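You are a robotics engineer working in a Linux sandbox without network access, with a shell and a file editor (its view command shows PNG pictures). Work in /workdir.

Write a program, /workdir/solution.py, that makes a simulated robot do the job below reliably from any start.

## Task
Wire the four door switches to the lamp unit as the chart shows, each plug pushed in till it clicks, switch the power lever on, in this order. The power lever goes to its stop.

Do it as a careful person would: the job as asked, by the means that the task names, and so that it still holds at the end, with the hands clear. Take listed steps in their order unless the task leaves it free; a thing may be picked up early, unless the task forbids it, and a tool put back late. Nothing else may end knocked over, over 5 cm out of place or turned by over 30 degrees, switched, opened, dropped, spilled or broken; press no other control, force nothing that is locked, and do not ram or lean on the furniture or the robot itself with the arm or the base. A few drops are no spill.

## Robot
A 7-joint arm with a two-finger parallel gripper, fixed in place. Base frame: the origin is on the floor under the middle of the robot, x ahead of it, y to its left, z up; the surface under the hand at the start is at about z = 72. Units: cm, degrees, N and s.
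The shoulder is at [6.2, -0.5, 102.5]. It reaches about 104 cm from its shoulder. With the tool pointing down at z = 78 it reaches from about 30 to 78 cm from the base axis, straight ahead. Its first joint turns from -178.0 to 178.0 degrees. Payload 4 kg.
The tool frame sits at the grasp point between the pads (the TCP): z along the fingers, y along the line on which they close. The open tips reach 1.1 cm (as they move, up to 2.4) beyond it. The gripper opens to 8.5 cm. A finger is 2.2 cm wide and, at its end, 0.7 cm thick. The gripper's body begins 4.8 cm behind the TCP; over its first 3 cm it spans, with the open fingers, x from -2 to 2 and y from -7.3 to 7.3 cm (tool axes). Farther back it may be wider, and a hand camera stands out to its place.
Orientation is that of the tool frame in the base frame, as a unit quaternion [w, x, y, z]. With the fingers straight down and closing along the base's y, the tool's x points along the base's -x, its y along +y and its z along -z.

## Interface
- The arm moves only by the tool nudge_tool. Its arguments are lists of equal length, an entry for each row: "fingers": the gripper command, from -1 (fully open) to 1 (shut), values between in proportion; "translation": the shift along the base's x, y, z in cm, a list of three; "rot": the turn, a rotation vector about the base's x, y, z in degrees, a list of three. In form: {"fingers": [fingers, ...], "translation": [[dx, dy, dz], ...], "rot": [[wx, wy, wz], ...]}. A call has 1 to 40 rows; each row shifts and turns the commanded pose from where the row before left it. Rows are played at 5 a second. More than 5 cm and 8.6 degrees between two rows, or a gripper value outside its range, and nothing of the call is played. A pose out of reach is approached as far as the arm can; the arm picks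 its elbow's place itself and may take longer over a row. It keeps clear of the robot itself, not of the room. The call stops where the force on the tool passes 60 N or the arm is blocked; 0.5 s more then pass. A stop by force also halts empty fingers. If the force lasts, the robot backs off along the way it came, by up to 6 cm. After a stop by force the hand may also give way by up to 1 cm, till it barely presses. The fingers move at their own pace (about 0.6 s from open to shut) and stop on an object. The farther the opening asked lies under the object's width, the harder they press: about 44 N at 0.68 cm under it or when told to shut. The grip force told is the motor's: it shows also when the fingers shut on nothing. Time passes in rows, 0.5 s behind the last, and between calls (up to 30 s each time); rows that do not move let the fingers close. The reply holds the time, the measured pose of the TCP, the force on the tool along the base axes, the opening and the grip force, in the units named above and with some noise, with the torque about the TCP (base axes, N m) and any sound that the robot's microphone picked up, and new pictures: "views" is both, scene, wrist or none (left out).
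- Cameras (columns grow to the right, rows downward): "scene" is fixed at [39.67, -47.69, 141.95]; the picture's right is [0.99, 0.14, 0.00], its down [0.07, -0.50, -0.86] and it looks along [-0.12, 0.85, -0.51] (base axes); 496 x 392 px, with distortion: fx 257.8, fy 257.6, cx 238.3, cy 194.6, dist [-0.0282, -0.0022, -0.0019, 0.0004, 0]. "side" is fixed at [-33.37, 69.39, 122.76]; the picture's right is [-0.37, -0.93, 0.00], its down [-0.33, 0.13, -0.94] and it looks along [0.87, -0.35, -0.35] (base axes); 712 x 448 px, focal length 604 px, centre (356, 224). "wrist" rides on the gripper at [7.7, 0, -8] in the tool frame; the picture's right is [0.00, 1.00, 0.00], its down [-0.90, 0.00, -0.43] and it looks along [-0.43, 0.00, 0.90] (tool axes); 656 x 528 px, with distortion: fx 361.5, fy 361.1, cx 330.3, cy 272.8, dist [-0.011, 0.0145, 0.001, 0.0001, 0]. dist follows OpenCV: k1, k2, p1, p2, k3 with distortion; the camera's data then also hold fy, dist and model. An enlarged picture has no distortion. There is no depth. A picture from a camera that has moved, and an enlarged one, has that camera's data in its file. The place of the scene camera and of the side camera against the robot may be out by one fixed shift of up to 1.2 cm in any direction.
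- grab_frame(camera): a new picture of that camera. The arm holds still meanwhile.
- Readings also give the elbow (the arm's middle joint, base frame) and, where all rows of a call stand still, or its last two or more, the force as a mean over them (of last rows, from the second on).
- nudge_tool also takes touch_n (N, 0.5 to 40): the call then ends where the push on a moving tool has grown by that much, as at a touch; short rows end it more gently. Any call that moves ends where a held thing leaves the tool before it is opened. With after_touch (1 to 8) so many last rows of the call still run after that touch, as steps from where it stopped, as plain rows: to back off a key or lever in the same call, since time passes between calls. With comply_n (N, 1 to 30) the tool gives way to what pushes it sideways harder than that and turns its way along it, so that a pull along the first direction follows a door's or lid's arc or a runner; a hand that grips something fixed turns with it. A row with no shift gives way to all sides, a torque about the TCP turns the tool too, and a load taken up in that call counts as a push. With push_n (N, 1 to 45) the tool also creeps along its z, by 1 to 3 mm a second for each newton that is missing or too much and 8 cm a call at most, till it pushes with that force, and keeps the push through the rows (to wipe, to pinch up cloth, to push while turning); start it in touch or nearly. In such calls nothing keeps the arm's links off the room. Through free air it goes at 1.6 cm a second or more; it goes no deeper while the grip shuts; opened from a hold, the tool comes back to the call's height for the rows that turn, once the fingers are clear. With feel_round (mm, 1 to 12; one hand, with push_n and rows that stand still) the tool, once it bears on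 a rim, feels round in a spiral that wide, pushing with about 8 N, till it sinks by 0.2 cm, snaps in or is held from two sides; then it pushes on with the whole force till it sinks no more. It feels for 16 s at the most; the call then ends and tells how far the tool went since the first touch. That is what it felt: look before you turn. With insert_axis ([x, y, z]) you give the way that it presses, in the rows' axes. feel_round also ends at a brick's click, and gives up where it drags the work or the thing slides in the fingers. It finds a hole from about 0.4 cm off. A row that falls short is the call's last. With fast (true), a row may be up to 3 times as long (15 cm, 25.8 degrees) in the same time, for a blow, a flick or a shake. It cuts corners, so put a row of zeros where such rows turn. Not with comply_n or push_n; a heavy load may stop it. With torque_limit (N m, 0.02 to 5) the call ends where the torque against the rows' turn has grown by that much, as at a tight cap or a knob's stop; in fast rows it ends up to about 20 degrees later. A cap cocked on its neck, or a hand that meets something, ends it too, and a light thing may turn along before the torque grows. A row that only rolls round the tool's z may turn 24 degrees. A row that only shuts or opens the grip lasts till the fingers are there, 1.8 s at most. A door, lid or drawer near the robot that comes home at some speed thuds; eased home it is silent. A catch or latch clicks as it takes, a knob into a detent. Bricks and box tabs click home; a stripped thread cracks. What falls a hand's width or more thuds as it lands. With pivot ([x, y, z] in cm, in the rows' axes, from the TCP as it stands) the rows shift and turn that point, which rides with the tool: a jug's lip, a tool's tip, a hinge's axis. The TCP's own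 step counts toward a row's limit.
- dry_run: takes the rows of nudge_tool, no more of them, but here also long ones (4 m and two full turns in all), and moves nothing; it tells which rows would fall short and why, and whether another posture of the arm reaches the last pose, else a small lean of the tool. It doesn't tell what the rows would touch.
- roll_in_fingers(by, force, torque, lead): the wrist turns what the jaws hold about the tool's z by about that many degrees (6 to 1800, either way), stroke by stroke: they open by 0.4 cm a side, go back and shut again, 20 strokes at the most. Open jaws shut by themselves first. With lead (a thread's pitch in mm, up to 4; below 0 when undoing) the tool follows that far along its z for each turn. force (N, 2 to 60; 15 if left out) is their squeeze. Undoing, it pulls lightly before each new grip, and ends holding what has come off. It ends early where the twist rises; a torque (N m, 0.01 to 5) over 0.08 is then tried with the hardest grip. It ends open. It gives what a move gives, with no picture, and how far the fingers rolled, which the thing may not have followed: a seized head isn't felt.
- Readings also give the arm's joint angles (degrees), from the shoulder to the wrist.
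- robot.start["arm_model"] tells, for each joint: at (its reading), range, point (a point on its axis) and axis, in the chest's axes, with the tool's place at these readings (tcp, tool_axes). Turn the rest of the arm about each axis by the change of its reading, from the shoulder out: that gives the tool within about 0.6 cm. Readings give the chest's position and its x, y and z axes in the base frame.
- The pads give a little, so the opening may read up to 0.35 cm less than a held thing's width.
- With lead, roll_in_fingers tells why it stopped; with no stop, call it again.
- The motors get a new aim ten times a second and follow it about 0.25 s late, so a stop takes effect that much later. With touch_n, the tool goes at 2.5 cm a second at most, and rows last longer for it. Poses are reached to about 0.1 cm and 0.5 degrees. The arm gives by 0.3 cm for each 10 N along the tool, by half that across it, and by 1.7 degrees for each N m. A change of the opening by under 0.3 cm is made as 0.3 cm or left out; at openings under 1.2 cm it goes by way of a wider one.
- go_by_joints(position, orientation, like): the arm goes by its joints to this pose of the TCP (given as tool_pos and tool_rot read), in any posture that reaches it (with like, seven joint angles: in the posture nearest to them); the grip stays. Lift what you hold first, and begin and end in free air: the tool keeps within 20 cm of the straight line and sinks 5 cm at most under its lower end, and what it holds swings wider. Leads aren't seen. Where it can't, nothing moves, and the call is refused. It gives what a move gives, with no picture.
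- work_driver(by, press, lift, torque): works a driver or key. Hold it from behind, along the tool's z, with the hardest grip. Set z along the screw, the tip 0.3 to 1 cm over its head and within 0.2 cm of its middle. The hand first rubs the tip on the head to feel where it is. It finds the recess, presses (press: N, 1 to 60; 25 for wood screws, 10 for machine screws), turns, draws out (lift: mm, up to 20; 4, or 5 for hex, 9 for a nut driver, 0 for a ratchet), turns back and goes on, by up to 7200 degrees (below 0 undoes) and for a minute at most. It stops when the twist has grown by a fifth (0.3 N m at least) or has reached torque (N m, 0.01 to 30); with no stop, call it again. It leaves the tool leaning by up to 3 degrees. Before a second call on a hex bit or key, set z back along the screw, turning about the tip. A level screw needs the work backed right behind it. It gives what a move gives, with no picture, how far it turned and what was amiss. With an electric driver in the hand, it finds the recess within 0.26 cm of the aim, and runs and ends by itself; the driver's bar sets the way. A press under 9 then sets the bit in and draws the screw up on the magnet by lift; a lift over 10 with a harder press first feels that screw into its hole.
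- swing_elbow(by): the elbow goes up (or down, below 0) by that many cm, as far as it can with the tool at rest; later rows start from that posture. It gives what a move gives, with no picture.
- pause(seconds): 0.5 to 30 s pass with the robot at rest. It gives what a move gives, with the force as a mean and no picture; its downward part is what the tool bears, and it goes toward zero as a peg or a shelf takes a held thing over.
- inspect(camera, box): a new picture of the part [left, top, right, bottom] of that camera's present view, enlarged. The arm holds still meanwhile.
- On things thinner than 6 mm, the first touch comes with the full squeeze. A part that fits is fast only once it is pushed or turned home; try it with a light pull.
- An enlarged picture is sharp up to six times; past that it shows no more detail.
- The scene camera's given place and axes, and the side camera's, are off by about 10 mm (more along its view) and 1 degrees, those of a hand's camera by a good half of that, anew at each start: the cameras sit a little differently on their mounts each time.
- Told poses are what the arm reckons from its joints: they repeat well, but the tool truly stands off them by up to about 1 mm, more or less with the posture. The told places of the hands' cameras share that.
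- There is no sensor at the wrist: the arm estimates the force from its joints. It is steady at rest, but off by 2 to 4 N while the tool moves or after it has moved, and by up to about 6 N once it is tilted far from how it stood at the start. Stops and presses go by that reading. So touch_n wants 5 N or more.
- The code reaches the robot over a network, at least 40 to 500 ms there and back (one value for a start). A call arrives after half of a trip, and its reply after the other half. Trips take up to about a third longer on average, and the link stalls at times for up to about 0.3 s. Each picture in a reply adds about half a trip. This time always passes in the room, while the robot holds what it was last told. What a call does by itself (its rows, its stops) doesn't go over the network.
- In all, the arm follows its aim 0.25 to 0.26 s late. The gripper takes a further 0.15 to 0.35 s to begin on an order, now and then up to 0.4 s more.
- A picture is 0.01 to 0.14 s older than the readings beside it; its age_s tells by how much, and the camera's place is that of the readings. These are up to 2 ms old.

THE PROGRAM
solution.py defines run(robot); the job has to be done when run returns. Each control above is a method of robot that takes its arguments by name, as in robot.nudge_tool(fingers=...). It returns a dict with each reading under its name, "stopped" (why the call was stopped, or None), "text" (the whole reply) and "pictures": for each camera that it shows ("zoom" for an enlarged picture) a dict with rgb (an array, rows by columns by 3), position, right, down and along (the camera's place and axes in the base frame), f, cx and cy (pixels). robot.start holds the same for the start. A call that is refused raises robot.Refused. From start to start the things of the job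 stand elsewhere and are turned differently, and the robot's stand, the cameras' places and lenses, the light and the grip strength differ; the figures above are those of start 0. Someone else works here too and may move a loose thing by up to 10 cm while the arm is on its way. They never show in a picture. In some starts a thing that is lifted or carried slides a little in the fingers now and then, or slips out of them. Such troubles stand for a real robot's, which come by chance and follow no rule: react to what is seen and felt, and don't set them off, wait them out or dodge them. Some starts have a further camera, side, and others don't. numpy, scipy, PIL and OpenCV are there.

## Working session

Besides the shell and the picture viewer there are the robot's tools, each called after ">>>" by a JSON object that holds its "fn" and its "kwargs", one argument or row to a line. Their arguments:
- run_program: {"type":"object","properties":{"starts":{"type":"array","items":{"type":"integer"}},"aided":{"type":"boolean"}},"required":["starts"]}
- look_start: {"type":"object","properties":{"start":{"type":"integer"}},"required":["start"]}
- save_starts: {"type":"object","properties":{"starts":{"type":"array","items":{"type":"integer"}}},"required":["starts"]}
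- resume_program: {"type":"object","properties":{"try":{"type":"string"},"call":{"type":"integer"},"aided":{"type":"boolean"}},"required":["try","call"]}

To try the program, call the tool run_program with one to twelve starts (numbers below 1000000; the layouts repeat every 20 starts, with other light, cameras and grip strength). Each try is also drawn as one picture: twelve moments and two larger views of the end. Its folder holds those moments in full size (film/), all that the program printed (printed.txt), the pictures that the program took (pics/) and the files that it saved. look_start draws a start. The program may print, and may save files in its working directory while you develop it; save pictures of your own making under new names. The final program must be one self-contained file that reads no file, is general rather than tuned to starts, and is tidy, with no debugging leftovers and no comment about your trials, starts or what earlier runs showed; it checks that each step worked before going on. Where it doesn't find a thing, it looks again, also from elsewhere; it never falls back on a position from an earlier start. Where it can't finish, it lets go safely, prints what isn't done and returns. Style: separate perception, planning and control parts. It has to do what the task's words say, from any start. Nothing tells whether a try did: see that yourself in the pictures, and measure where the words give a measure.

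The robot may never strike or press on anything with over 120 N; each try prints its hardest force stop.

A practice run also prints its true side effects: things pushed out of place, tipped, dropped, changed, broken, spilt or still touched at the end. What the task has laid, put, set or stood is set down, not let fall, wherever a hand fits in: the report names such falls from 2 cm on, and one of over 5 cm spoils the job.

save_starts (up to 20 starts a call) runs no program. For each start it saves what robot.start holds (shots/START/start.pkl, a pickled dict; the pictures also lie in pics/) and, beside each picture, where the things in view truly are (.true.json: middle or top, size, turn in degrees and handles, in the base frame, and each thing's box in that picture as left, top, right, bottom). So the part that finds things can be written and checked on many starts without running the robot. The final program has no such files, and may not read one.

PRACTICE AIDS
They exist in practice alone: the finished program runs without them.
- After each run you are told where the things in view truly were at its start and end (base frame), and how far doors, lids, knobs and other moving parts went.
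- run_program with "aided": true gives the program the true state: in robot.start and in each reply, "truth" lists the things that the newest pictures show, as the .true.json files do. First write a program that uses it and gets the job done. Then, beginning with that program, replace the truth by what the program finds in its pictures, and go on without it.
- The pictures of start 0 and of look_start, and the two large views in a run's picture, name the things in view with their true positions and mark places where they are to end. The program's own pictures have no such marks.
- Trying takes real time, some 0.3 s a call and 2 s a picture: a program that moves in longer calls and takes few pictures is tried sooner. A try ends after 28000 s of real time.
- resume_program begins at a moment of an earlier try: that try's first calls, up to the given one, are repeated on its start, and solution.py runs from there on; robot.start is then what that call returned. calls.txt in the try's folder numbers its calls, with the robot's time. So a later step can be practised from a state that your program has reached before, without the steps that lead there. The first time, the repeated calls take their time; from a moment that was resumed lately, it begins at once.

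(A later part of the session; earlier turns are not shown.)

```bash
cd /workdir && wc -l src/*.py && cat src/p0_common.py src/p1_view.py src/p2_station.py
```

```text
  198 src/p0_common.py
  143 src/p1_view.py
  220 src/p2_station.py
  330 src/p3_leads.py
  478 src/p4_plan.py
  168 src/p5_arm.py
  404 src/p6_job.py
 1941 total
"""Wire four door switches to a lamp unit as the chart shows, then switch the power on.

Lengths are in cm, angles in degrees, forces in N. The work is done in the bench frame: its
origin is on the table under the middle of the lamp unit's front, x to the right, y away from
the robot, z up. A yaw is counted from +y, anticlockwise.
"""
from dataclasses import dataclass, field, replace
from functools import cached_property
from itertools import combinations, product

import cv2
import numpy as np
from scipy.ndimage import map_coordinates
from scipy.optimize import least_squares, linear_sum_assignment
from scipy.spatial.transform import Rotation as Rot

# ======================================================================================
# The parts' sizes, and geometry
# ======================================================================================

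COLOURS = ("white", "red", "yellow", "green")
TABLE_Z = 72.0                              # rough height of the table in the base frame

BOX_SIZE = (16.8, 8.0, 7.2)                 # both boxes: width, depth, height
SOCKET_X = np.array([-6.0, -2.0, 2.0, 6.0])
SOCKET_Z = 4.2
LAMP_ROW = (6.5, 7.6)                       # y and z of the four lamps on the lamp unit
SWITCH_ROW = (4.2, 8.0)                     # y and z of the four switches on the door box
LEVER_PIVOT = np.array([0.0, 2.33, 7.4])
FITTINGS_TOP = 10.3                         # top of the lever and of the plungers

BODY = (1.6, 2.6, 1.3)                      # a plug's body: width, length, height
NOSE = (1.0, 1.2, 0.67)
BOOT_LENGTH = 0.85
NOSE_TIP = BODY[1] / 2 + NOSE[1]            # from the middle of the body
BOOT_END = BODY[1] / 2 + BOOT_LENGTH
CORD_LENGTH = 36.0                          # between the boots
CORD_RADIUS = 0.22

CAMERA_PLACE = np.array([7.7, 0.0, -8.05])  # in the tool frame
CAMERA_AXIS = np.array([-0.429, 0.0, 0.9033])
SHOULDER = np.array([6.0, 0.0, 102.5])      # in the base frame
TOOL_LENGTH = 31.0                          # from the wrist's centre to the TCP

UP = np.array([0.0, 0.0, 1.0])
FLAT = np.array([1.0, 1.0, 0.0])
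FINGERS_DOWN = Rot.from_euler("ZY", [90, 180], degrees=True)


class GiveUp(Exception):
    """The job cannot go on."""


def vec(x, y, z=0.0):
    return np.array([x, y, z], float)


def norm(v):
    return np.linalg.norm(v, axis=-1)


def wrap(angle):
    return (angle + 180.0) % 360.0 - 180.0


def ahead(yaw):
    a = np.radians(yaw)
    return np.stack([-np.sin(a), np.cos(a), 0.0 * a], -1)


def yaw_of(direction):
    direction = np.asarray(direction)
    return np.degrees(np.arctan2(-direction[..., 0], direction[..., 1]))


def ramp(value, zero, one):
    return np.clip((value - zero) / (one - zero), 0.0, 1.0)


def attitude(yaw=0.0, pitch=0.0, roll=0.0):
    """Turn about z, then lean about the thing's own y (roll) and x (pitch, nose up)."""
    return Rot.from_euler("ZYX", [yaw, roll, pitch], degrees=True)


def corners(low, high):
    return np.array(list(product(*zip(low, high))), float)


@dataclass(frozen=True)
class Frame:
    """An upright frame, given in its parent."""
    origin: np.ndarray
    yaw: float

    @cached_property
    def rot(self):
        return attitude(self.yaw)

    def outer(self, points):
        return np.asarray(points) @ self.rot.as_matrix().T + self.origin

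    def inner(self, points):
        return (np.asarray(points) - self.origin) @ self.rot.as_matrix()


@dataclass(frozen=True)
class Pose:
    """A pose of the tool. With all angles zero the fingers point down, the camera on the robot's side."""
    pos: np.ndarray
    yaw: float = 0.0
    pitch: float = 0.0
    roll: float = 0.0

    @cached_property
    def rot(self):
        return attitude(self.yaw, self.pitch, self.roll) * FINGERS_DOWN

    def outer(self, points):
        return np.asarray(points) @ self.rot.as_matrix().T + self.pos

    def inner(self, points):
        return (np.asarray(points) - self.pos) @ self.rot.as_matrix()

    def moved(self, shift):
        return replace(self, pos=self.pos + shift)

    def at_height(self, z):
        return replace(self, pos=vec(self.pos[0], self.pos[1], z))


@dataclass(frozen=True)
class Plug:
    """A plug's pose: the middle of its body, and the way its nose points."""
    pos: np.ndarray
    yaw: float = 0.0
    pitch: float = 0.0
    roll: float = 0.0
    match: float = 0.0

    @cached_property
    def axes(self):
        return attitude(self.yaw, self.pitch, self.roll).as_matrix()

    def along(self, distance):
        return self.pos + np.multiply.outer(distance, self.axes[:, 1])


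def fingertip_reach(opening):
    """How far the fingertips stand beyond the TCP."""
    return 2.44 - 1.34 * (max(opening - 0.8, 0.0) / 7.7) ** 2


def finger_outline(opening):
    """One finger and its linkage as rows of (half-width in x, inner y, outer y, z), from the tip back."""
    y, tip = opening / 2, fingertip_reach(opening)
    return np.array([(1.1, y, y + 0.7, tip), (1.1, y, y + 1.4, tip - 1.8), (1.35, y, y + 1.6, tip - 3.7),
                     (1.95, y, y + 3.0, tip - 4.5), (1.95, y, y + 3.3, tip - 5.4),
                     (2.0, 0.0, 6.6 + opening / 12, -6.6), (2.0, 0.0, 6.6 + opening / 12, -7.8)])


@dataclass
class Station:
    """Where the fixed things stand. The boxes' frames are given in the bench frame."""
    frame: Frame
    boxes: dict = field(default_factory=dict)
    edge: float = 0.0                       # y of the table's front edge
    mount: np.ndarray = field(default_factory=lambda: np.zeros(6))   # the hand camera's mounting error

    def socket(self, box, index):
        return self.boxes[box].outer(vec(SOCKET_X[index], 0.0, SOCKET_Z))

    def solids(self):
        """The boxes and their fittings as (low, high) corners."""
        width, depth, height = BOX_SIZE
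        solids = []
        for name, box in self.boxes.items():
            half = 2.2 if name == "lamp" else 7.2
            for low, high in (((-width / 2, 0, 0), (width / 2, depth, height)),
                              ((-half, 1.4, height), (half, 4.4, FITTINGS_TOP))):
                points = box.outer(corners(low, high))
                solids.append((points.min(0), points.max(0)))
        return solids

    def row_span(self):
        """The x of the left and of the right end of the two boxes together."""
        xs = [box.origin[0] for box in self.boxes.values()]
        return min(xs) - BOX_SIZE[0] / 2, max(xs) + BOX_SIZE[0] / 2

    def beyond_row(self, x, allowance):
        """By how much more than the allowance x lies to either side of the boxes, where other work is kept."""
        left, right = self.row_span()
        return np.maximum(np.maximum(left - x, x - right) - allowance, 0.0)

    def in_front(self, point):
        left, right = self.row_span()
        return left < point[0] < right and point[1] < 0


# ======================================================================================
# Perception: pictures
# ======================================================================================

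def colour_maps(rgb):
    """How much each pixel looks like the table, like each lead, orange or black (0 to 1), and how light it is."""
    image = cv2.GaussianBlur(rgb.astype(np.float32) / 255.0, (0, 0), 0.7)
    hue, sat, val = cv2.split(cv2.cvtColor(image, cv2.COLOR_RGB2HSV))

    def hue_near(middle, half, soft):
        return ramp(np.abs(wrap(hue - middle)), half + soft, half)

    blue = (np.abs(hue - 202) < 14) & (sat > 0.33) & (val > 0.35)
    val = val / (np.median(val[blue]) if blue.mean() > 0.02 else 0.7)
    lit = ramp(val, 0.12, 0.22)
    return {
        "light": val,
        "table": hue_near(202, 14, 8) * ramp(sat, 0.24, 0.34) * ramp(val, 0.3, 0.45),
        "red": hue_near(356, 15, 6) * ramp(sat, 0.25, 0.45) * lit,
        "orange": hue_near(26, 9, 4) * ramp(sat, 0.45, 0.6) * lit,
        "yellow": hue_near(52, 15, 5) * ramp(sat, 0.33, 0.55) * lit,
        "green": hue_near(135, 28, 14) * ramp(sat, 0.25, 0.42) * lit,
        "white": ramp(sat, 0.36, 0.22) * ramp(val, 0.55, 0.8),
        "black": ramp(val, 0.75, 0.55) * np.maximum(ramp(sat, 0.45, 0.3), ramp(val, 0.3, 0.2)),
    }


@dataclass(frozen=True)
class Shot:
    """A picture of the hand camera as it came, with the hand's place in the base frame."""
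    picture: dict
    tool_pos: np.ndarray
    tool_rot: Rot
    opening: float


class View:
    """A shot with its camera placed in the bench frame."""

    def __init__(self, shot, station):
        self.shot, self.station = shot, station
        picture = shot.picture
        self.rgb = picture["rgb"]
        self.size = np.array(self.rgb.shape[1::-1])
        told = Rot.from_matrix(np.array([picture["right"], picture["down"], picture["along"]], float).T)
        self.pos = station.frame.inner(np.asarray(picture["position"]) + told.apply(station.mount[:3]))
        self.axes = (station.frame.rot.inv() * told * Rot.from_rotvec(station.mount[3:])).as_matrix()
        self.focal = np.array([picture["f"], picture.get("fy", picture["f"])], float)
        self.centre = np.array([picture["cx"], picture["cy"]], float)
        self.dist = np.array(picture.get("dist", np.zeros(5)), float)

    @cached_property
    def maps(self):
        return colour_maps(self.rgb)

    @cached_property
    def grey(self):
        return cv2.cvtColor(self.rgb, cv2.COLOR_RGB2GRAY).astype(np.float32)

    def project(self, points):
        local = (np.asarray(points) - self.pos) @ self.axes
        depth = np.maximum(local[..., 2], 0.3)
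        x, y = local[..., 0] / depth, local[..., 1] / depth
        k1, k2, p1, p2, _ = self.dist
        near = x * x + y * y < 2.5
        r2 = (x * x + y * y) * near
        gain = 1 + r2 * (k1 + r2 * k2)
        bent = np.stack([x * gain + near * (2 * p1 * x * y + p2 * (r2 + 2 * x * x)),
                         y * gain + near * (2 * p2 * x * y + p1 * (r2 + 2 * y * y))], -1)
        return bent * self.focal + self.centre

    def scale(self, point):
        """Pixels to a cm at that point."""
        return self.focal[0] / max((point - self.pos) @ self.axes[:, 2], 0.3)

    def sample(self, image, points):
        """The image's values at a grid of points in space; zero outside of the picture."""
        pixels = self.project(points).astype(np.float32)
        return cv2.remap(image, pixels[..., 0], pixels[..., 1], cv2.INTER_LINEAR)

    def paint(self, mask, points):
        hull = cv2.convexHull(np.clip(self.project(points), -2e4, 2e4).round().astype(np.int32))
        cv2.fillConvexPoly(mask, hull, 1)

    @cached_property
    def fingers(self):
        """Mask of the pixels that the hand itself covers."""
        mask = np.zeros(self.rgb.shape[:2], np.uint8)
        outline = finger_outline(self.shot.opening)
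        for side, pair in product((-1, 1), zip(outline[:-1], outline[1:])):
            local = np.concatenate([corners((-x, side * inner, z), (x, side * outer, z))
                                    for x, inner, outer, z in pair])
            self.paint(mask, self.station.frame.inner(self.shot.tool_pos + self.shot.tool_rot.apply(local)))
        return mask

    @cached_property
    def clear(self):
        """1 where neither the hand nor a box is in the picture, else 0."""
        mask = cv2.dilate(self.fingers, np.ones((21, 21), np.uint8))
        for low, high in self.station.solids():
            self.paint(mask, corners(low, high))
        return (1 - mask).astype(np.float32)


class Sheet:
    """A grid of points on a plane, to lay pictures out on."""

    def __init__(self, origin, across, upward, span_u, span_v, step):
        self.step = step
        self.low = np.array([span_u[0], span_v[0]], float)
        u, v = np.meshgrid(np.arange(*span_u, step), np.arange(*span_v, step))
        self.points = origin + u[..., None] * across + v[..., None] * upward

    @classmethod
    def level(cls, span_x, span_y, z, step):
        return cls(vec(0, 0, z), vec(1, 0), vec(0, 1), span_x, span_y, step)

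    @classmethod
    def front(cls, box, span_x, span_z, step):
        return cls(box.origin, box.rot.apply([1, 0, 0]), UP, span_x, span_z, step)

    def place(self, cells):
        """The plane's own coordinates of (column, row) pairs."""
        return self.low + np.asarray(cells) * self.step

    def read(self, image, places, outside=0.0):
        cells = (np.asarray(places)[..., :2] - self.low) / self.step
        return map_coordinates(image, [cells[..., 1], cells[..., 0]], order=1, cval=outside)

    def disc(self, diameter):
        size = int(diameter / self.step) // 2 * 2 + 1
        return cv2.getStructuringElement(cv2.MORPH_ELLIPSE, (size, size))

    def distances(self, mask):
        """From each cell to the nearest one of the mask."""
        return np.minimum(cv2.distanceTransform((~mask).astype(np.uint8), cv2.DIST_L2, 5), 999) * self.step

    def blobs(self, mask, smallest, largest):
        _, _, stats, middles = cv2.connectedComponentsWithStats(mask.astype(np.uint8))
        areas = stats[1:, cv2.CC_STAT_AREA] * self.step ** 2
        return self.place(middles[1:][(areas >= smallest) & (areas <= largest)])


# ======================================================================================
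# Perception: the bench, the boxes and the chart
# ======================================================================================

def find_bench(shots):
    """A frame on the table's front edge, straight in front of the robot; None if no edge shows."""
    base = Station(Frame(vec(0, 0, TABLE_Z), 0.0))
    sheet = Sheet.level((-110, 110), (-110, 110), 0.0, 0.5)
    for shot in shots:
        view = View(shot, base)
        blue = (view.sample(view.maps["table"], sheet.points) > 0.5).astype(np.uint8)
        blue = cv2.morphologyEx(blue, cv2.MORPH_OPEN, sheet.disc(2.5))
        seen = cv2.erode((view.sample(view.grey, sheet.points) > 0).astype(np.uint8), sheet.disc(3.0))
        border = cv2.morphologyEx(blue, cv2.MORPH_GRADIENT, sheet.disc(1.0)) & blue & seen
        points = sheet.points[border > 0]
        if len(points) < 200:
            continue
        yaws = np.arange(-180.0, 180.0, 0.5)
        depths = points @ ahead(yaws).T
        edges = np.percentile(depths, 0.5, axis=0)
        on_edge = (depths < edges + 0.8).sum(0) * (edges > 10)
        best = on_edge.argmax()
        if on_edge[best] > 30:
            return Frame(ahead(yaws[best]) * edges[best] + TABLE_Z * UP, yaws[best])
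    return None


def row_of_four(places):
    """The middle and the yaw of four places that stand in a row as the sockets do, or None."""
    best, found = 0.9, None
    for first, last in combinations(sorted(places, key=lambda p: p[0]), 2):
        length = norm(last - first)
        if abs(length - np.ptp(SOCKET_X)) > 1.2 or abs(last[1] - first[1]) > 0.5 * length:
            continue
        wanted = np.linspace(first, last, 4)
        miss = norm(wanted[:, None] - places[None]).min(1).max()
        if miss < best:
            across = last - first
            best, found = miss, (wanted.mean(0), np.degrees(np.arctan2(across[1], across[0])))
    return found


def find_boxes(view):
    """Rough frames of the boxes in view: the lamp unit by its lamps, the door box by its switches."""
    boxes = {}
    for name, mark, (y, z), width, area in (("lamp", "orange", LAMP_ROW, 0.3, (0.25, 2.5)),
                                            ("door", "black", SWITCH_ROW, 1.3, (6.0, 18.0))):
        sheet = Sheet.level((-60, 60), (-10, 60), z, 0.12)
        mask = (view.sample(view.maps[mark] * view.clear, sheet.points) > 0.5).astype(np.uint8)
        if name == "door":
            mask = cv2.morphologyEx(mask, cv2.MORPH_CLOSE, sheet.disc(0.4))
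        row = row_of_four(sheet.blobs(cv2.morphologyEx(mask, cv2.MORPH_OPEN, sheet.disc(width)), *area))
        if row is not None:
            boxes[name] = Frame(vec(*row[0]) - y * ahead(row[1]), row[1])
    return boxes


def hole_contrast(sheet, light):
    """How much darker than its frame a socket's hole would be at each cell."""
    def mean(width, height):
        return cv2.blur(light, (int(width / sheet.step) | 1, int(height / sheet.step) | 1))

    return (mean(2.1, 1.9) * 3.99 - mean(1.4, 1.2) * 1.68) / 2.31 - mean(0.9, 0.7)


def hole_middle(sheet, light, rough):
    """The middle of the dark hole near that place on the sheet, or None."""
    for _ in range(3):
        offset = np.abs(sheet.place(np.stack(np.indices(light.shape)[::-1], -1)) - rough)
        core = (offset < (0.35, 0.28)).all(-1)
        window = (offset < (0.8, 0.68)).all(-1)
        rim = (offset < (1.0, 0.9)).all(-1) & ~window
        if not core.any() or light[rim].min() <= 0:
            return None
        dark, bright = np.median(light[core]), np.median(light[rim])
        if bright < 1.2 * dark:
            return None
        weight = ramp(light, 0.35 * dark + 0.65 * bright, 0.65 * dark + 0.35 * bright) * window
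        rows, columns = np.indices(light.shape)
        rough = sheet.place([np.average(columns, weights=weight), np.average(rows, weights=weight)])
    return rough if 0.6 < weight.sum() * sheet.step ** 2 < 1.6 else None


def find_sockets(view, box, slack):
    """Where the box's sockets show, on the front that its frame gives: {index: point}."""
    sheet = Sheet.front(box, (-9 - slack, 9 + slack), (SOCKET_Z - 2 - slack, SOCKET_Z + 2 + slack), 0.05)
    light = view.sample(view.grey * (1 - view.fingers), sheet.points)
    seen = cv2.erode((light > 0).astype(np.uint8), sheet.disc(2.4))
    contrast = hole_contrast(sheet, np.log(light + 10)) * seen
    eased = cv2.dilate(contrast, sheet.disc(0.5))
    steps = np.arange(-slack, slack, 0.1)
    shifts = np.stack(np.meshgrid(steps, steps), -1).reshape(-1, 1, 2)
    places = np.stack([SOCKET_X, np.full(4, SOCKET_Z)], -1) + shifts
    best = places[(sheet.read(eased, places) + 0.1 * sheet.read(contrast, places)).sum(1).argmax()]
    holes = {index: hole_middle(sheet, light, place) for index, place in enumerate(best)}
    return {index: box.outer(vec(hole[0], 0, hole[1])) for index, hole in holes.items() if hole is not None}


def centred_on_lamp(station):
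    """The same station with the bench frame moved to the lamp unit."""
    lamp = station.boxes["lamp"]
    boxes = {name: Frame(lamp.inner(box.origin), box.yaw - lamp.yaw) for name, box in station.boxes.items()}
    frame = Frame(station.frame.outer(lamp.origin), station.frame.yaw + lamp.yaw)
    return Station(frame, boxes, lamp.inner(vec(0, station.edge))[1], station.mount)


def adjust(station, sightings):
    """Fit the boxes' frames, the table's height and the camera's mount to sightings of the sockets."""
    def varied(change):
        boxes = {name: Frame(box.origin + vec(x, y, change[6]), box.yaw + yaw)
                 for (name, box), (x, y, yaw) in zip(station.boxes.items(), change[7:].reshape(-1, 3))}
        return replace(station, boxes=boxes, mount=station.mount + change[:6])

    def misses(change):
        trial, rows = varied(change), []
        for shot, name, pixels in sightings:
            view = View(shot, trial)
            points = {index: trial.socket(name, index) for index in pixels}
            rows += [(view.project(points[i]) - pixels[i]) / view.scale(points[i]) for i in pixels]
        return np.concatenate(rows)

    def with_priors(change):
        mount = (station.mount + change[:6]) / [0.6, 0.6, 0.6, 0.012, 0.012, 0.012]
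        return np.concatenate([misses(change), 0.02 * mount, 0.02 * change[6:7], 0.001 * change[7:]])

    change = np.zeros(7 + 3 * len(station.boxes))
    for softness in (0.3, 0.04):
        change = least_squares(with_priors, change, loss="cauchy", f_scale=softness, x_scale="jac").x
    return centred_on_lamp(varied(change)), np.percentile(np.abs(misses(change)), 80)


def calibrate(station, shots):
    """Refine the station from shots of the sockets, two frontal ones first; also tells the misfit in cm."""
    for batch, slack in ((shots[:2], 1.9), (shots, 1.0), (shots, 0.3)):
        sightings = []
        for view, name in product([View(shot, station) for shot in batch], station.boxes):
            holes = find_sockets(view, station.boxes[name], slack)
            if len(holes) >= (2 if slack < 1.5 else 4):
                sightings.append((view.shot, name, {index: view.project(point) for index, point in holes.items()}))
        if not sightings:
            return station, np.inf
        station, misfit = adjust(station, sightings)
    enough = all(sum(name == box for _, name, _ in sightings) >= 3 for box in station.boxes)
    return station, misfit if enough else np.inf


def glyph(ink):
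    """The writing in a patch (positive where inked), cut out and brought to a standard size."""
    ink = ramp(ink, *np.percentile(ink, (30, 97)) + (0, 1e-3)).astype(np.float32)
    _, labels, stats, _ = cv2.connectedComponentsWithStats((ink > 0.5).astype(np.uint8))
    tall = np.flatnonzero(stats[1:, cv2.CC_STAT_HEIGHT] > 0.3 * ink.shape[0]) + 1
    if not len(tall):
        return np.zeros(32 * 32)
    rows, columns = np.nonzero(np.isin(labels, tall))
    cut = cv2.resize(ink[rows.min():rows.max() + 1, columns.min():columns.max() + 1], (32, 32))
    cut = cv2.GaussianBlur(cut, (0, 0), 1.0).ravel()
    cut -= cut.mean()
    return cut / (norm(cut) + 1e-6)


def socket_labels(view, name):
    """The writing over each of a box's sockets."""
    labels = []
    for x in SOCKET_X:
        sheet = Sheet.front(view.station.boxes[name], (x - 1.6, x + 1.6), (5.35, 7.05), 0.04)
        light = view.sample(view.grey, sheet.points)[::-1]
        labels.append(glyph(light if name == "lamp" else -light))
    return np.array(labels)


def chart_bar(mask, sheet):
    """The left and the right end of the longest level bar in a mask, or None."""
    mask = cv2.morphologyEx((mask > 0.5).astype(np.uint8), cv2.MORPH_OPEN, sheet.disc(0.6))
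    count, labels = cv2.connectedComponents(mask)
    longest, ends = 10.0, None
    for label in range(1, count):
        places = sheet.place(np.argwhere(labels == label)[:, ::-1])
        if np.ptp(places[:, 0]) > longest:
            slope, height = np.polyfit(places[:, 0], places[:, 1], 1)
            if abs(slope) < 0.5 and np.std(places[:, 1] - slope * places[:, 0]) < 0.8:
                xs = np.array([places[:, 0].min(), places[:, 0].max()])
                longest, ends = np.ptp(xs), np.stack([xs, height + slope * xs], -1)
    return ends


def chart_rows(light, sheet, bars, colours, labels):
    """Read the cells at both ends of the bars, given the rows' colours from the top down."""
    on_chart = [(end, row) for row, colour in enumerate(colours) if colour in bars for end in (0, 1)]
    on_sheet = np.concatenate([bars[colour] for colour in colours if colour in bars])
    to_sheet, _ = cv2.findHomography(np.float32(on_chart), np.float32(on_sheet))
    if to_sheet is None:
        return 0.0, None
    wiring, worst = {colour: {} for colour in colours}, 1.0
    for name, middle in (("door", -0.172), ("lamp", 1.172)):
        written = []
        for row in range(4):
            cell = np.stack(np.meshgrid(middle + np.linspace(-0.14, 0.14, 80), row + np.linspace(-0.34, 0.34, 44)), -1)
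            written.append(glyph(-sheet.read(light, cv2.perspectiveTransform(cell, to_sheet))))
        likeness = np.array(written) @ labels[name].T
        _, sockets = linear_sum_assignment(-likeness)
        worst = min(worst, likeness[range(4), sockets].min())
        for colour, index in zip(colours, sockets):
            wiring[colour][name] = int(index)
    return worst, wiring


def read_chart(view, labels):
    """The wiring as {colour: {box: socket index}}, or None if the chart does not read clearly."""
    sheet = Sheet(vec(0, 27, 0), vec(1, 0), vec(0, 0.45, 0.89), (-55, 32), (0, 40), 0.08)
    bars = {colour: chart_bar(view.sample(view.maps[colour], sheet.points), sheet)
            for colour in COLOURS if colour != "white"}
    if any(bar is None for bar in bars.values()):
        return None
    order = sorted(bars, key=lambda colour: -bars[colour][:, 1].mean())
    light = view.sample(view.grey, sheet.points)
    readings = [chart_rows(light, sheet, bars, order[:row] + ["white"] + order[row:], labels) for row in range(4)]
    likeness, wiring = max(readings, key=lambda reading: reading[0])
    return wiring if likeness > 0.6 else None
```

```bash
cd /workdir && cat src/p3_leads.py
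```

```text
# ======================================================================================
# Perception: plugs, cords and clutter
# ======================================================================================

def plug_parts():
    """The convex parts of a plug in its own frame, as they show: body, nose, boot and a stub of cord."""
    def ring(radius, y):
        return radius * ahead(np.arange(0, 360, 30))[:, [0, 2, 1]] + vec(0, y)

    def rounded(middle, size, radius):
        bulges = corners((0, 0, 0), (1, 1, 1))[1:]
        octant = np.array(size) / 2 - radius + radius * bulges / norm(bulges)[:, None]
        return (corners((-1, -1, -1), (1, 1, 1))[:, None] * octant).reshape(-1, 3) + vec(0, middle)

    return [rounded(0.0, BODY - vec(0.07, 0), 0.13),
            rounded(NOSE_TIP - NOSE[1] / 2 - 0.07, NOSE, 0.04),
            np.concatenate([ring(0.41, -BODY[1] / 2), ring(0.28, -BOOT_END)]),
            np.concatenate([ring(CORD_RADIUS, -BOOT_END), ring(CORD_RADIUS, -BOOT_END - 0.7)])]


PLUG_PARTS = plug_parts()
PLUG_POINTS = np.concatenate(PLUG_PARTS)
PART_ENDS = np.cumsum([len(points) for points in PLUG_PARTS])[:-1]


class Patch:
    """The part of a view around one plug, against which poses of the plug are tried."""

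    def __init__(self, view, colour, middle, per_cm, visible=None):
        self.view, self.per_cm = view, per_cm
        self.zoom = per_cm / view.scale(middle)
        self.side = int(9 * per_cm)
        self.corner = view.project(middle) - self.side / 2 / self.zoom
        shift = np.float32([[self.zoom, 0, -self.zoom * self.corner[0]], [0, self.zoom, -self.zoom * self.corner[1]]])
        layers = view.clear if visible is None else visible, view.maps[colour], view.maps["black"], view.maps["table"]
        self.visible, self.tinted, self.black, self.table = (
            cv2.warpAffine(layer, shift, (self.side, self.side)) for layer in layers)
        self.gains = [(2 * share - 1) * self.visible for share in (self.tinted, self.black)]

    def drawn(self, plug):
        """A label picture of the plug: 1 body, 2 nose, 3 boot, 4 cord."""
        pixels = (self.view.project(PLUG_POINTS @ plug.axes.T + plug.pos) - self.corner) * self.zoom
        parts = np.split(np.clip(pixels * 16, -1e5, 1e5).round().astype(np.int32), PART_ENDS)
        labels = np.zeros((self.side, self.side), np.uint8)
        nose_nearest = (self.view.pos - plug.pos) @ plug.axes[:, 1] > BODY[1] / 2
        boot_nearest = (self.view.pos - plug.pos) @ plug.axes[:, 1] < -BODY[1] / 2
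        for part in (3, 2, 0, 1) if nose_nearest else (1, 0, 2, 3) if boot_nearest else (3, 2, 1, 0):
            cv2.fillConvexPoly(labels, cv2.convexHull(parts[part]), part + 1, cv2.LINE_8, 4)
        return labels

    def score(self, plug):
        labels = self.drawn(plug)
        black = (labels == 2) | (labels == 3)
        return (self.gains[0][(labels > 0) & ~black].sum() + 1.5 * self.gains[1][black].sum()) / self.per_cm ** 2

    def likeness(self, plug):
        """From 0 to 1: how well the body, the black ends and the surroundings agree with this pose."""
        labels = self.drawn(plug)
        around = cv2.dilate((labels > 0).astype(np.uint8), np.ones((int(1.6 * self.per_cm),) * 2, np.uint8))

        def share(image, mask):
            return (image * self.visible)[mask].sum() / max(mask.sum(), 1)

        ends = share(self.black, (labels == 2) | (labels == 3))
        ground = share(self.table, (around > 0) & (labels == 0))
        return share(self.tinted, labels == 1) * ramp(ends, -0.1, 0.6) * ramp(ground, 0.0, 0.3)


def climb(score, start, steps, rounds):
    """Pattern search for the highest score, halving the steps that many times."""
    best, steps = np.array(start, float), np.array(steps, float)
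    top = score(best)
    moves = [np.diag(steps)[i] for i in np.flatnonzero(steps)]
    moves += [a + sign * b for a, b in combinations(moves, 2) for sign in (1, -1)] if len(moves) <= 3 else []
    for shrink in 0.5 ** np.arange(rounds):
        for _ in range(12):
            before = top
            for move, sign in product(moves, (shrink, -shrink)):
                value = score(best + sign * move)
                if value > top:
                    best, top = best + sign * move, value
            if top == before:
                break
    return best, top


def fit_lying(patch, guess, rounds):
    """The best pose near the guess for a plug that lies on the table, and its score."""
    def plug(values):
        return replace(guess, pos=vec(values[0], values[1], guess.pos[2]), yaw=wrap(values[2]))

    values, top = climb(lambda v: patch.score(plug(v)), [*guess.pos[:2], guess.yaw], [0.3, 0.3, 8], rounds)
    return plug(values), top


def lying(place, yaw):
    return Plug(vec(place[0], place[1], BODY[2] / 2), yaw)


def trailing_cord(view, colour, plug):
    """From 0 to 1: how plainly a cord of that colour runs on from the plug's boot."""
    rays = np.arange(0.3, 2.4, 0.2)[:, None] * ahead(plug.yaw + np.arange(145, 216, 5))[:, None]
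    return view.sample(view.maps[colour], plug.along(-BOOT_END) + rays - 0.15 * UP).mean(1).max()


def distinct(plugs):
    kept = []
    for plug in sorted(plugs, key=lambda p: -p.match):
        if all(norm(plug.pos - other.pos) > 1.3 for other in kept):
            kept.append(plug)
    return kept


def find_plugs(view, colour, sheet, free):
    """The plugs of that colour that lie on the sheet's free cells, best match first."""
    tinted = view.sample(view.maps[colour] * view.clear, sheet.points + 0.9 * UP) * free
    tinted *= sheet.points[..., 1] > view.station.edge - 0.5
    solid = cv2.morphologyEx((tinted > 0.5).astype(np.uint8), cv2.MORPH_CLOSE, sheet.disc(0.5))
    depth = cv2.distanceTransform(solid, cv2.DIST_L2, 5) * sheet.step
    wide = cv2.dilate((depth > 2.2).astype(np.uint8), sheet.disc(7.0))
    filled = cv2.GaussianBlur(solid.astype(np.float32), (0, 0), 0.6 / sheet.step) * (depth > 0.55) * (wide == 0)
    plugs = []
    for _ in range(14):
        if filled.max() < 0.6:
            break
        row, column = np.unravel_index(filled.argmax(), filled.shape)
        cv2.circle(filled, (int(column), int(row)), int(1.3 / sheet.step), 0, -1)
        seed = sheet.place([column, row])
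        patch = Patch(view, colour, lying(seed, 0).pos, 12)
        guesses = sorted((lying(seed, yaw) for yaw in range(0, 360, 20)), key=patch.score)[-3:]
        fits = [fit_lying(patch, guess, 2) for guess in guesses + [lying(seed, guesses[-1].yaw + 180)]]
        plug, _ = max(fits, key=lambda fit: fit[1] + 1.5 * trailing_cord(view, colour, fit[0]))
        plugs.append(replace(plug, match=patch.likeness(plug)))
    return distinct([plug for plug in plugs if plug.match > (0.6 if colour == "white" else 0.42)])


def refine_plug(view, colour, rough):
    """A plug's exact pose on the table, from a close view."""
    patch = Patch(view, colour, rough.pos, 36)
    plug, _ = fit_lying(patch, lying(rough.pos, rough.yaw), 5)
    return replace(plug, match=patch.likeness(plug))


def cord_strength(view, colour, sheet):
    """From -1 (surely not) through 0 (unseen) to 1: whether that colour's cord lies on each cell."""
    points = sheet.points + 1.5 * CORD_RADIUS * UP
    tinted = view.sample(view.maps[colour], points)
    if colour == "white":
        light = view.sample(view.rgb[..., 0].astype(np.float32), points)
        ridge = light - cv2.morphologyEx(light, cv2.MORPH_OPEN, sheet.disc(0.9))
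        tinted = tinted * ramp(ridge / (light + 1), 0.1, 0.3)
    return (2 * ramp(tinted, 0.05, 0.5) - 1) * view.sample(view.clear, points)


def mosaic(views, sheet, layer):
    """One layer over the sheet, each cell taken from the view that shows it best."""
    result, best = np.zeros(sheet.points.shape[:2], np.float32), 0.0
    for view in views:
        quality = view.pos[2] / norm(sheet.points - view.pos) ** 2 * (view.sample(view.clear, sheet.points) > 0.99)
        result, best = np.where(quality > best, layer(view), result), np.maximum(quality, best)
    return result


def trace_cord(strength, sheet, start, yaw, step=0.5):
    """Follow a cord from a point along a yaw by beam search: its points, as far as it shows."""
    strength = cv2.GaussianBlur(cv2.dilate(strength, sheet.disc(0.45)), (0, 0), 0.2 / sheet.step)
    bends = np.linspace(-28, 28, 9)
    paths, yaws, scores = start[None, None] * FLAT, np.array([yaw], float), np.zeros(1)
    best, top = paths[0], 0.0
    for _ in range(int(CORD_LENGTH / step)):
        yaws = (yaws[:, None] + bends).ravel()
        tips = np.repeat(paths[:, -1], len(bends), 0) + step * ahead(yaws)
        gain = sheet.read(strength, tips, -1.0) - 0.1 - np.tile((bends / 25) ** 2, len(paths))
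        scores = np.repeat(scores, len(bends)) + gain
        order = np.argsort(-scores)
        _, first = np.unique(np.c_[tips[order, :2] / 0.3, yaws[order] / 10].round(), axis=0, return_index=True)
        keep = order[np.sort(first)[:300]]
        paths = np.concatenate([paths[keep // len(bends)], tips[keep, None]], 1)
        yaws, scores = yaws[keep], scores[keep]
        if scores[0] > top:
            best, top = paths[0], scores[0]
    return best


def locate_cord(view, colour, place, yaw):
    """The exact place and yaw of the piece of cord near that place, or None."""
    sheet = Sheet.level((place[0] - 4, place[0] + 4), (place[1] - 4, place[1] + 4), 0.0, 0.06)
    strength = cv2.GaussianBlur(cord_strength(view, colour, sheet), (0, 0), 0.15 / sheet.step)
    shifts, turns = (grid.ravel() for grid in np.meshgrid(np.arange(-1.6, 1.61, 0.05), np.arange(-36, 37, 3)))
    middles = place * FLAT + shifts[:, None] * ahead(yaw + 90)
    lines = middles[:, None] + np.linspace(-1.2, 1.2, 13)[:, None] * ahead(yaw + turns)[:, None]
    scores = sheet.read(strength, lines).mean(1)
    best = (scores - 0.1 * np.abs(shifts)).argmax()
    return (middles[best], yaw + turns[best]) if scores[best] > 0.2 else None


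def other_leads(view, colour):
    """How much each pixel looks like a piece of a lead of another colour."""
    maps = dict(view.maps, white=view.maps["white"] * ramp(view.maps["light"], 0.95, 1.1))
    own = cv2.dilate(maps[colour], np.ones((5, 5), np.uint8))
    return np.maximum.reduce([maps[other] for other in COLOURS if other != colour]) * (1 - own) * view.clear


def clutter_seen(view, sheet):
    """Per cell: 1 where something bulky stands, 0 where the table is free, NaN where the view does not tell."""
    known = view.sample(view.clear, sheet.points) > 0.99
    free = np.maximum.reduce([view.maps[name] for name in ("table", "red", "yellow", "green")])
    free = (view.sample(free, sheet.points) > 0.5) & known
    _, labels, stats, _ = cv2.connectedComponentsWithStats(free.astype(np.uint8), connectivity=4)
    free &= stats[labels, cv2.CC_STAT_AREA] * sheet.step ** 2 > 9
    free |= sheet.points[..., 1] < view.station.edge + 0.5
    bulky = cv2.morphologyEx((known & ~free).astype(np.uint8), cv2.MORPH_OPEN, sheet.disc(3.8)) > 0
    doubtful = cv2.morphologyEx((~free).astype(np.uint8), cv2.MORPH_OPEN, sheet.disc(3.8)) > 0
    return np.where(bulky, 1.0, np.where(doubtful | ~known, np.nan, 0.0))


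@dataclass
class Scene:
    """What the newest views show of the table."""
    sheet: Sheet
    clutter: np.ndarray
    views: list = field(default_factory=list)
    plugs: dict = field(default_factory=lambda: {colour: [] for colour in COLOURS})
    seen: np.ndarray = None

    @classmethod
    def empty(cls, station):
        left, right = station.row_span()
        sheet = Sheet.level((left - 26, right + 26), (station.edge - 4, 36), 0.0, 0.15)
        return cls(sheet, np.zeros(sheet.points.shape[:2], np.float32))

    def renewed(self):
        """A scene in which only the standing clutter is remembered."""
        return Scene(self.sheet, self.clutter)

    def add(self, view):
        self.views.append(view)
        found = clutter_seen(view, self.sheet)
        self.seen = found if self.seen is None else np.fmin(self.seen, found)
        self.clutter = np.where(np.isnan(self.seen), self.clutter, self.seen).astype(np.float32)
        free = cv2.dilate(self.clutter, self.sheet.disc(1.0)) < 0.5
        for colour in COLOURS:
            self.plugs[colour] = distinct(self.plugs[colour] + find_plugs(view, colour, self.sheet, free))

    def cord(self, colour):
        return mosaic(self.views, self.sheet, lambda view: cord_strength(view, colour, self.sheet))

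    def others(self, plug):
        return [other for plugs in self.plugs.values() for other in plugs if norm(other.pos - plug.pos) > 1.2]


def outlines(view, plug):
    """For the body, the nose and the boot of a plug seen from behind: pixels on its visible outline, and normals."""
    pixels = np.split(view.project(PLUG_POINTS @ plug.axes.T + plug.pos).astype(np.float32), PART_ENDS)
    hulls = [cv2.convexHull(part)[:, 0] for part in pixels]
    sides = [np.roll(hull, -1, 0) - hull for hull in hulls]
    normals = [side[:, ::-1] * (1, -1) / (norm(side)[:, None] + 1e-6) for side in sides]
    found = []
    for part, cover in ((0, 2), (1, 0), (2, 3)):
        runs = np.r_[0, np.cumsum(norm(sides[part]))]
        steps = np.linspace(0, runs[-1], 80, endpoint=False)
        index = np.searchsorted(runs, steps, "right") - 1
        points = hulls[part][index] + sides[part][index] * ((steps - runs[index]) / np.diff(runs)[index])[:, None]
        free = ((points[:, None] - hulls[cover]) * normals[cover]).sum(-1).max(1) > 2.0
        found.append((points[free], normals[part][index][free]))
    return found


def held_plug(view, colour, expected):
    """The pose of the plug in the fingers, fitted to the edges in an enlarged view; None if it does not show."""
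    sight = (expected.pos - view.pos) / norm(expected.pos - view.pos)
    sideways = ahead(expected.yaw - 90)
    axes = np.array([np.cross(sideways, sight), sight, sideways])

    def plug(values):
        return Plug(expected.pos + values[:3] @ axes, expected.yaw, *values[3:])

    def scorer(blur):
        image = cv2.GaussianBlur(np.sqrt(view.rgb.astype(np.float32)), (0, 0), blur)

        def score(values):
            total = -0.05 * norm(values[:2]) ** 2 - 2e-5 * norm(values[3:]) ** 2
            for (points, normals), weight in zip(outlines(view, plug(values)), (1.0, 0.5, 0.6)):
                if len(points):
                    pairs = np.float32([points - blur * normals, points + blur * normals])
                    inner, outer = cv2.remap(image, pairs, None, cv2.INTER_LINEAR)
                    total += weight * (np.tanh(norm(inner - outer) / 4) - 0.25).sum() / 80
            return total

        return score

    rough, finer, finest = scorer(4.0), scorer(3.0), scorer(1.3)
    along, aside = np.arange(-0.6, 0.61, 0.1), np.arange(-0.3, 0.31, 0.06)
    _, _, aside, _, roll = max(np.array(list(product(along, [0], aside, [0], range(-24, 25, 6)))), key=rough)
    starts = sorted(np.array(list(product(along, (-0.5, 0, 0.5), [aside], range(-24, 25, 6), [roll]))), key=rough)
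    fits = [climb(finer, start, [0.06, 0.3, 0.05, 3, 4], 2)[0] for start in starts[-4:]]
    seen = plug(max((climb(finest, fit, [0.02, 0.12, 0.02, 1.5, 1.5], 3) for fit in fits), key=lambda fit: fit[1])[0])
    top = seen.pos + np.mgrid[-0.5:0.6:0.25, -1:1.1:0.25].T @ seen.axes.T[:2] + BODY[2] / 2 * seen.axes[:, 2]
    return seen if view.sample(view.maps[colour], top).mean() > 0.4 else None


def between_fingers(view, colour, pose, opening):
    """Whether a piece of another lead lies where the fingers will come down and close."""
    x, y = np.meshgrid(np.arange(-1.3, 1.3, 0.1), np.arange(-opening / 2 - 0.6, opening / 2 + 0.6, 0.1))
    points = pose.outer(np.stack([x, y, 0 * x + fingertip_reach(opening)], -1)) * FLAT + 0.3 * UP
    return view.sample(other_leads(view, colour), points).sum() * 0.01 > 0.12


def seated_depth(view, colour, socket, yaw):
    """How far the plug at a socket stands out from being home, and how well it shows there."""
    def plug(values):
        return Plug(socket - (BODY[1] / 2 + values[0]) * ahead(yaw) + values[1] * ahead(yaw - 90), yaw)

    patch = Patch(view, colour, plug([0, 0]).pos, 36, 1.0 - view.fingers.astype(np.float32))

    def shares(values):
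        labels = patch.drawn(plug(values))
        return patch.tinted[labels == 1].mean(), patch.black[labels == 3].mean()

    values, _ = climb(lambda v: sum(shares(v)) - 9 * (v[0] < -0.25 or abs(v[1]) > 0.3), [0.2, 0.0], [0.3, 0.1], 4)
    return values[0], min(shares(values))


def lever_lean(view):
    """How far to the right of its pivot the lever's red handle shows, or None."""
    sheet = Sheet.level((-3.5, 3.5), (LEVER_PIVOT[1] - 2, LEVER_PIVOT[1] + 2), FITTINGS_TOP - 0.6, 0.08)
    red = view.sample(view.maps["red"], sheet.points)
    return np.average(sheet.points[..., 0], weights=red) if red.sum() * sheet.step ** 2 > 0.4 else None
```

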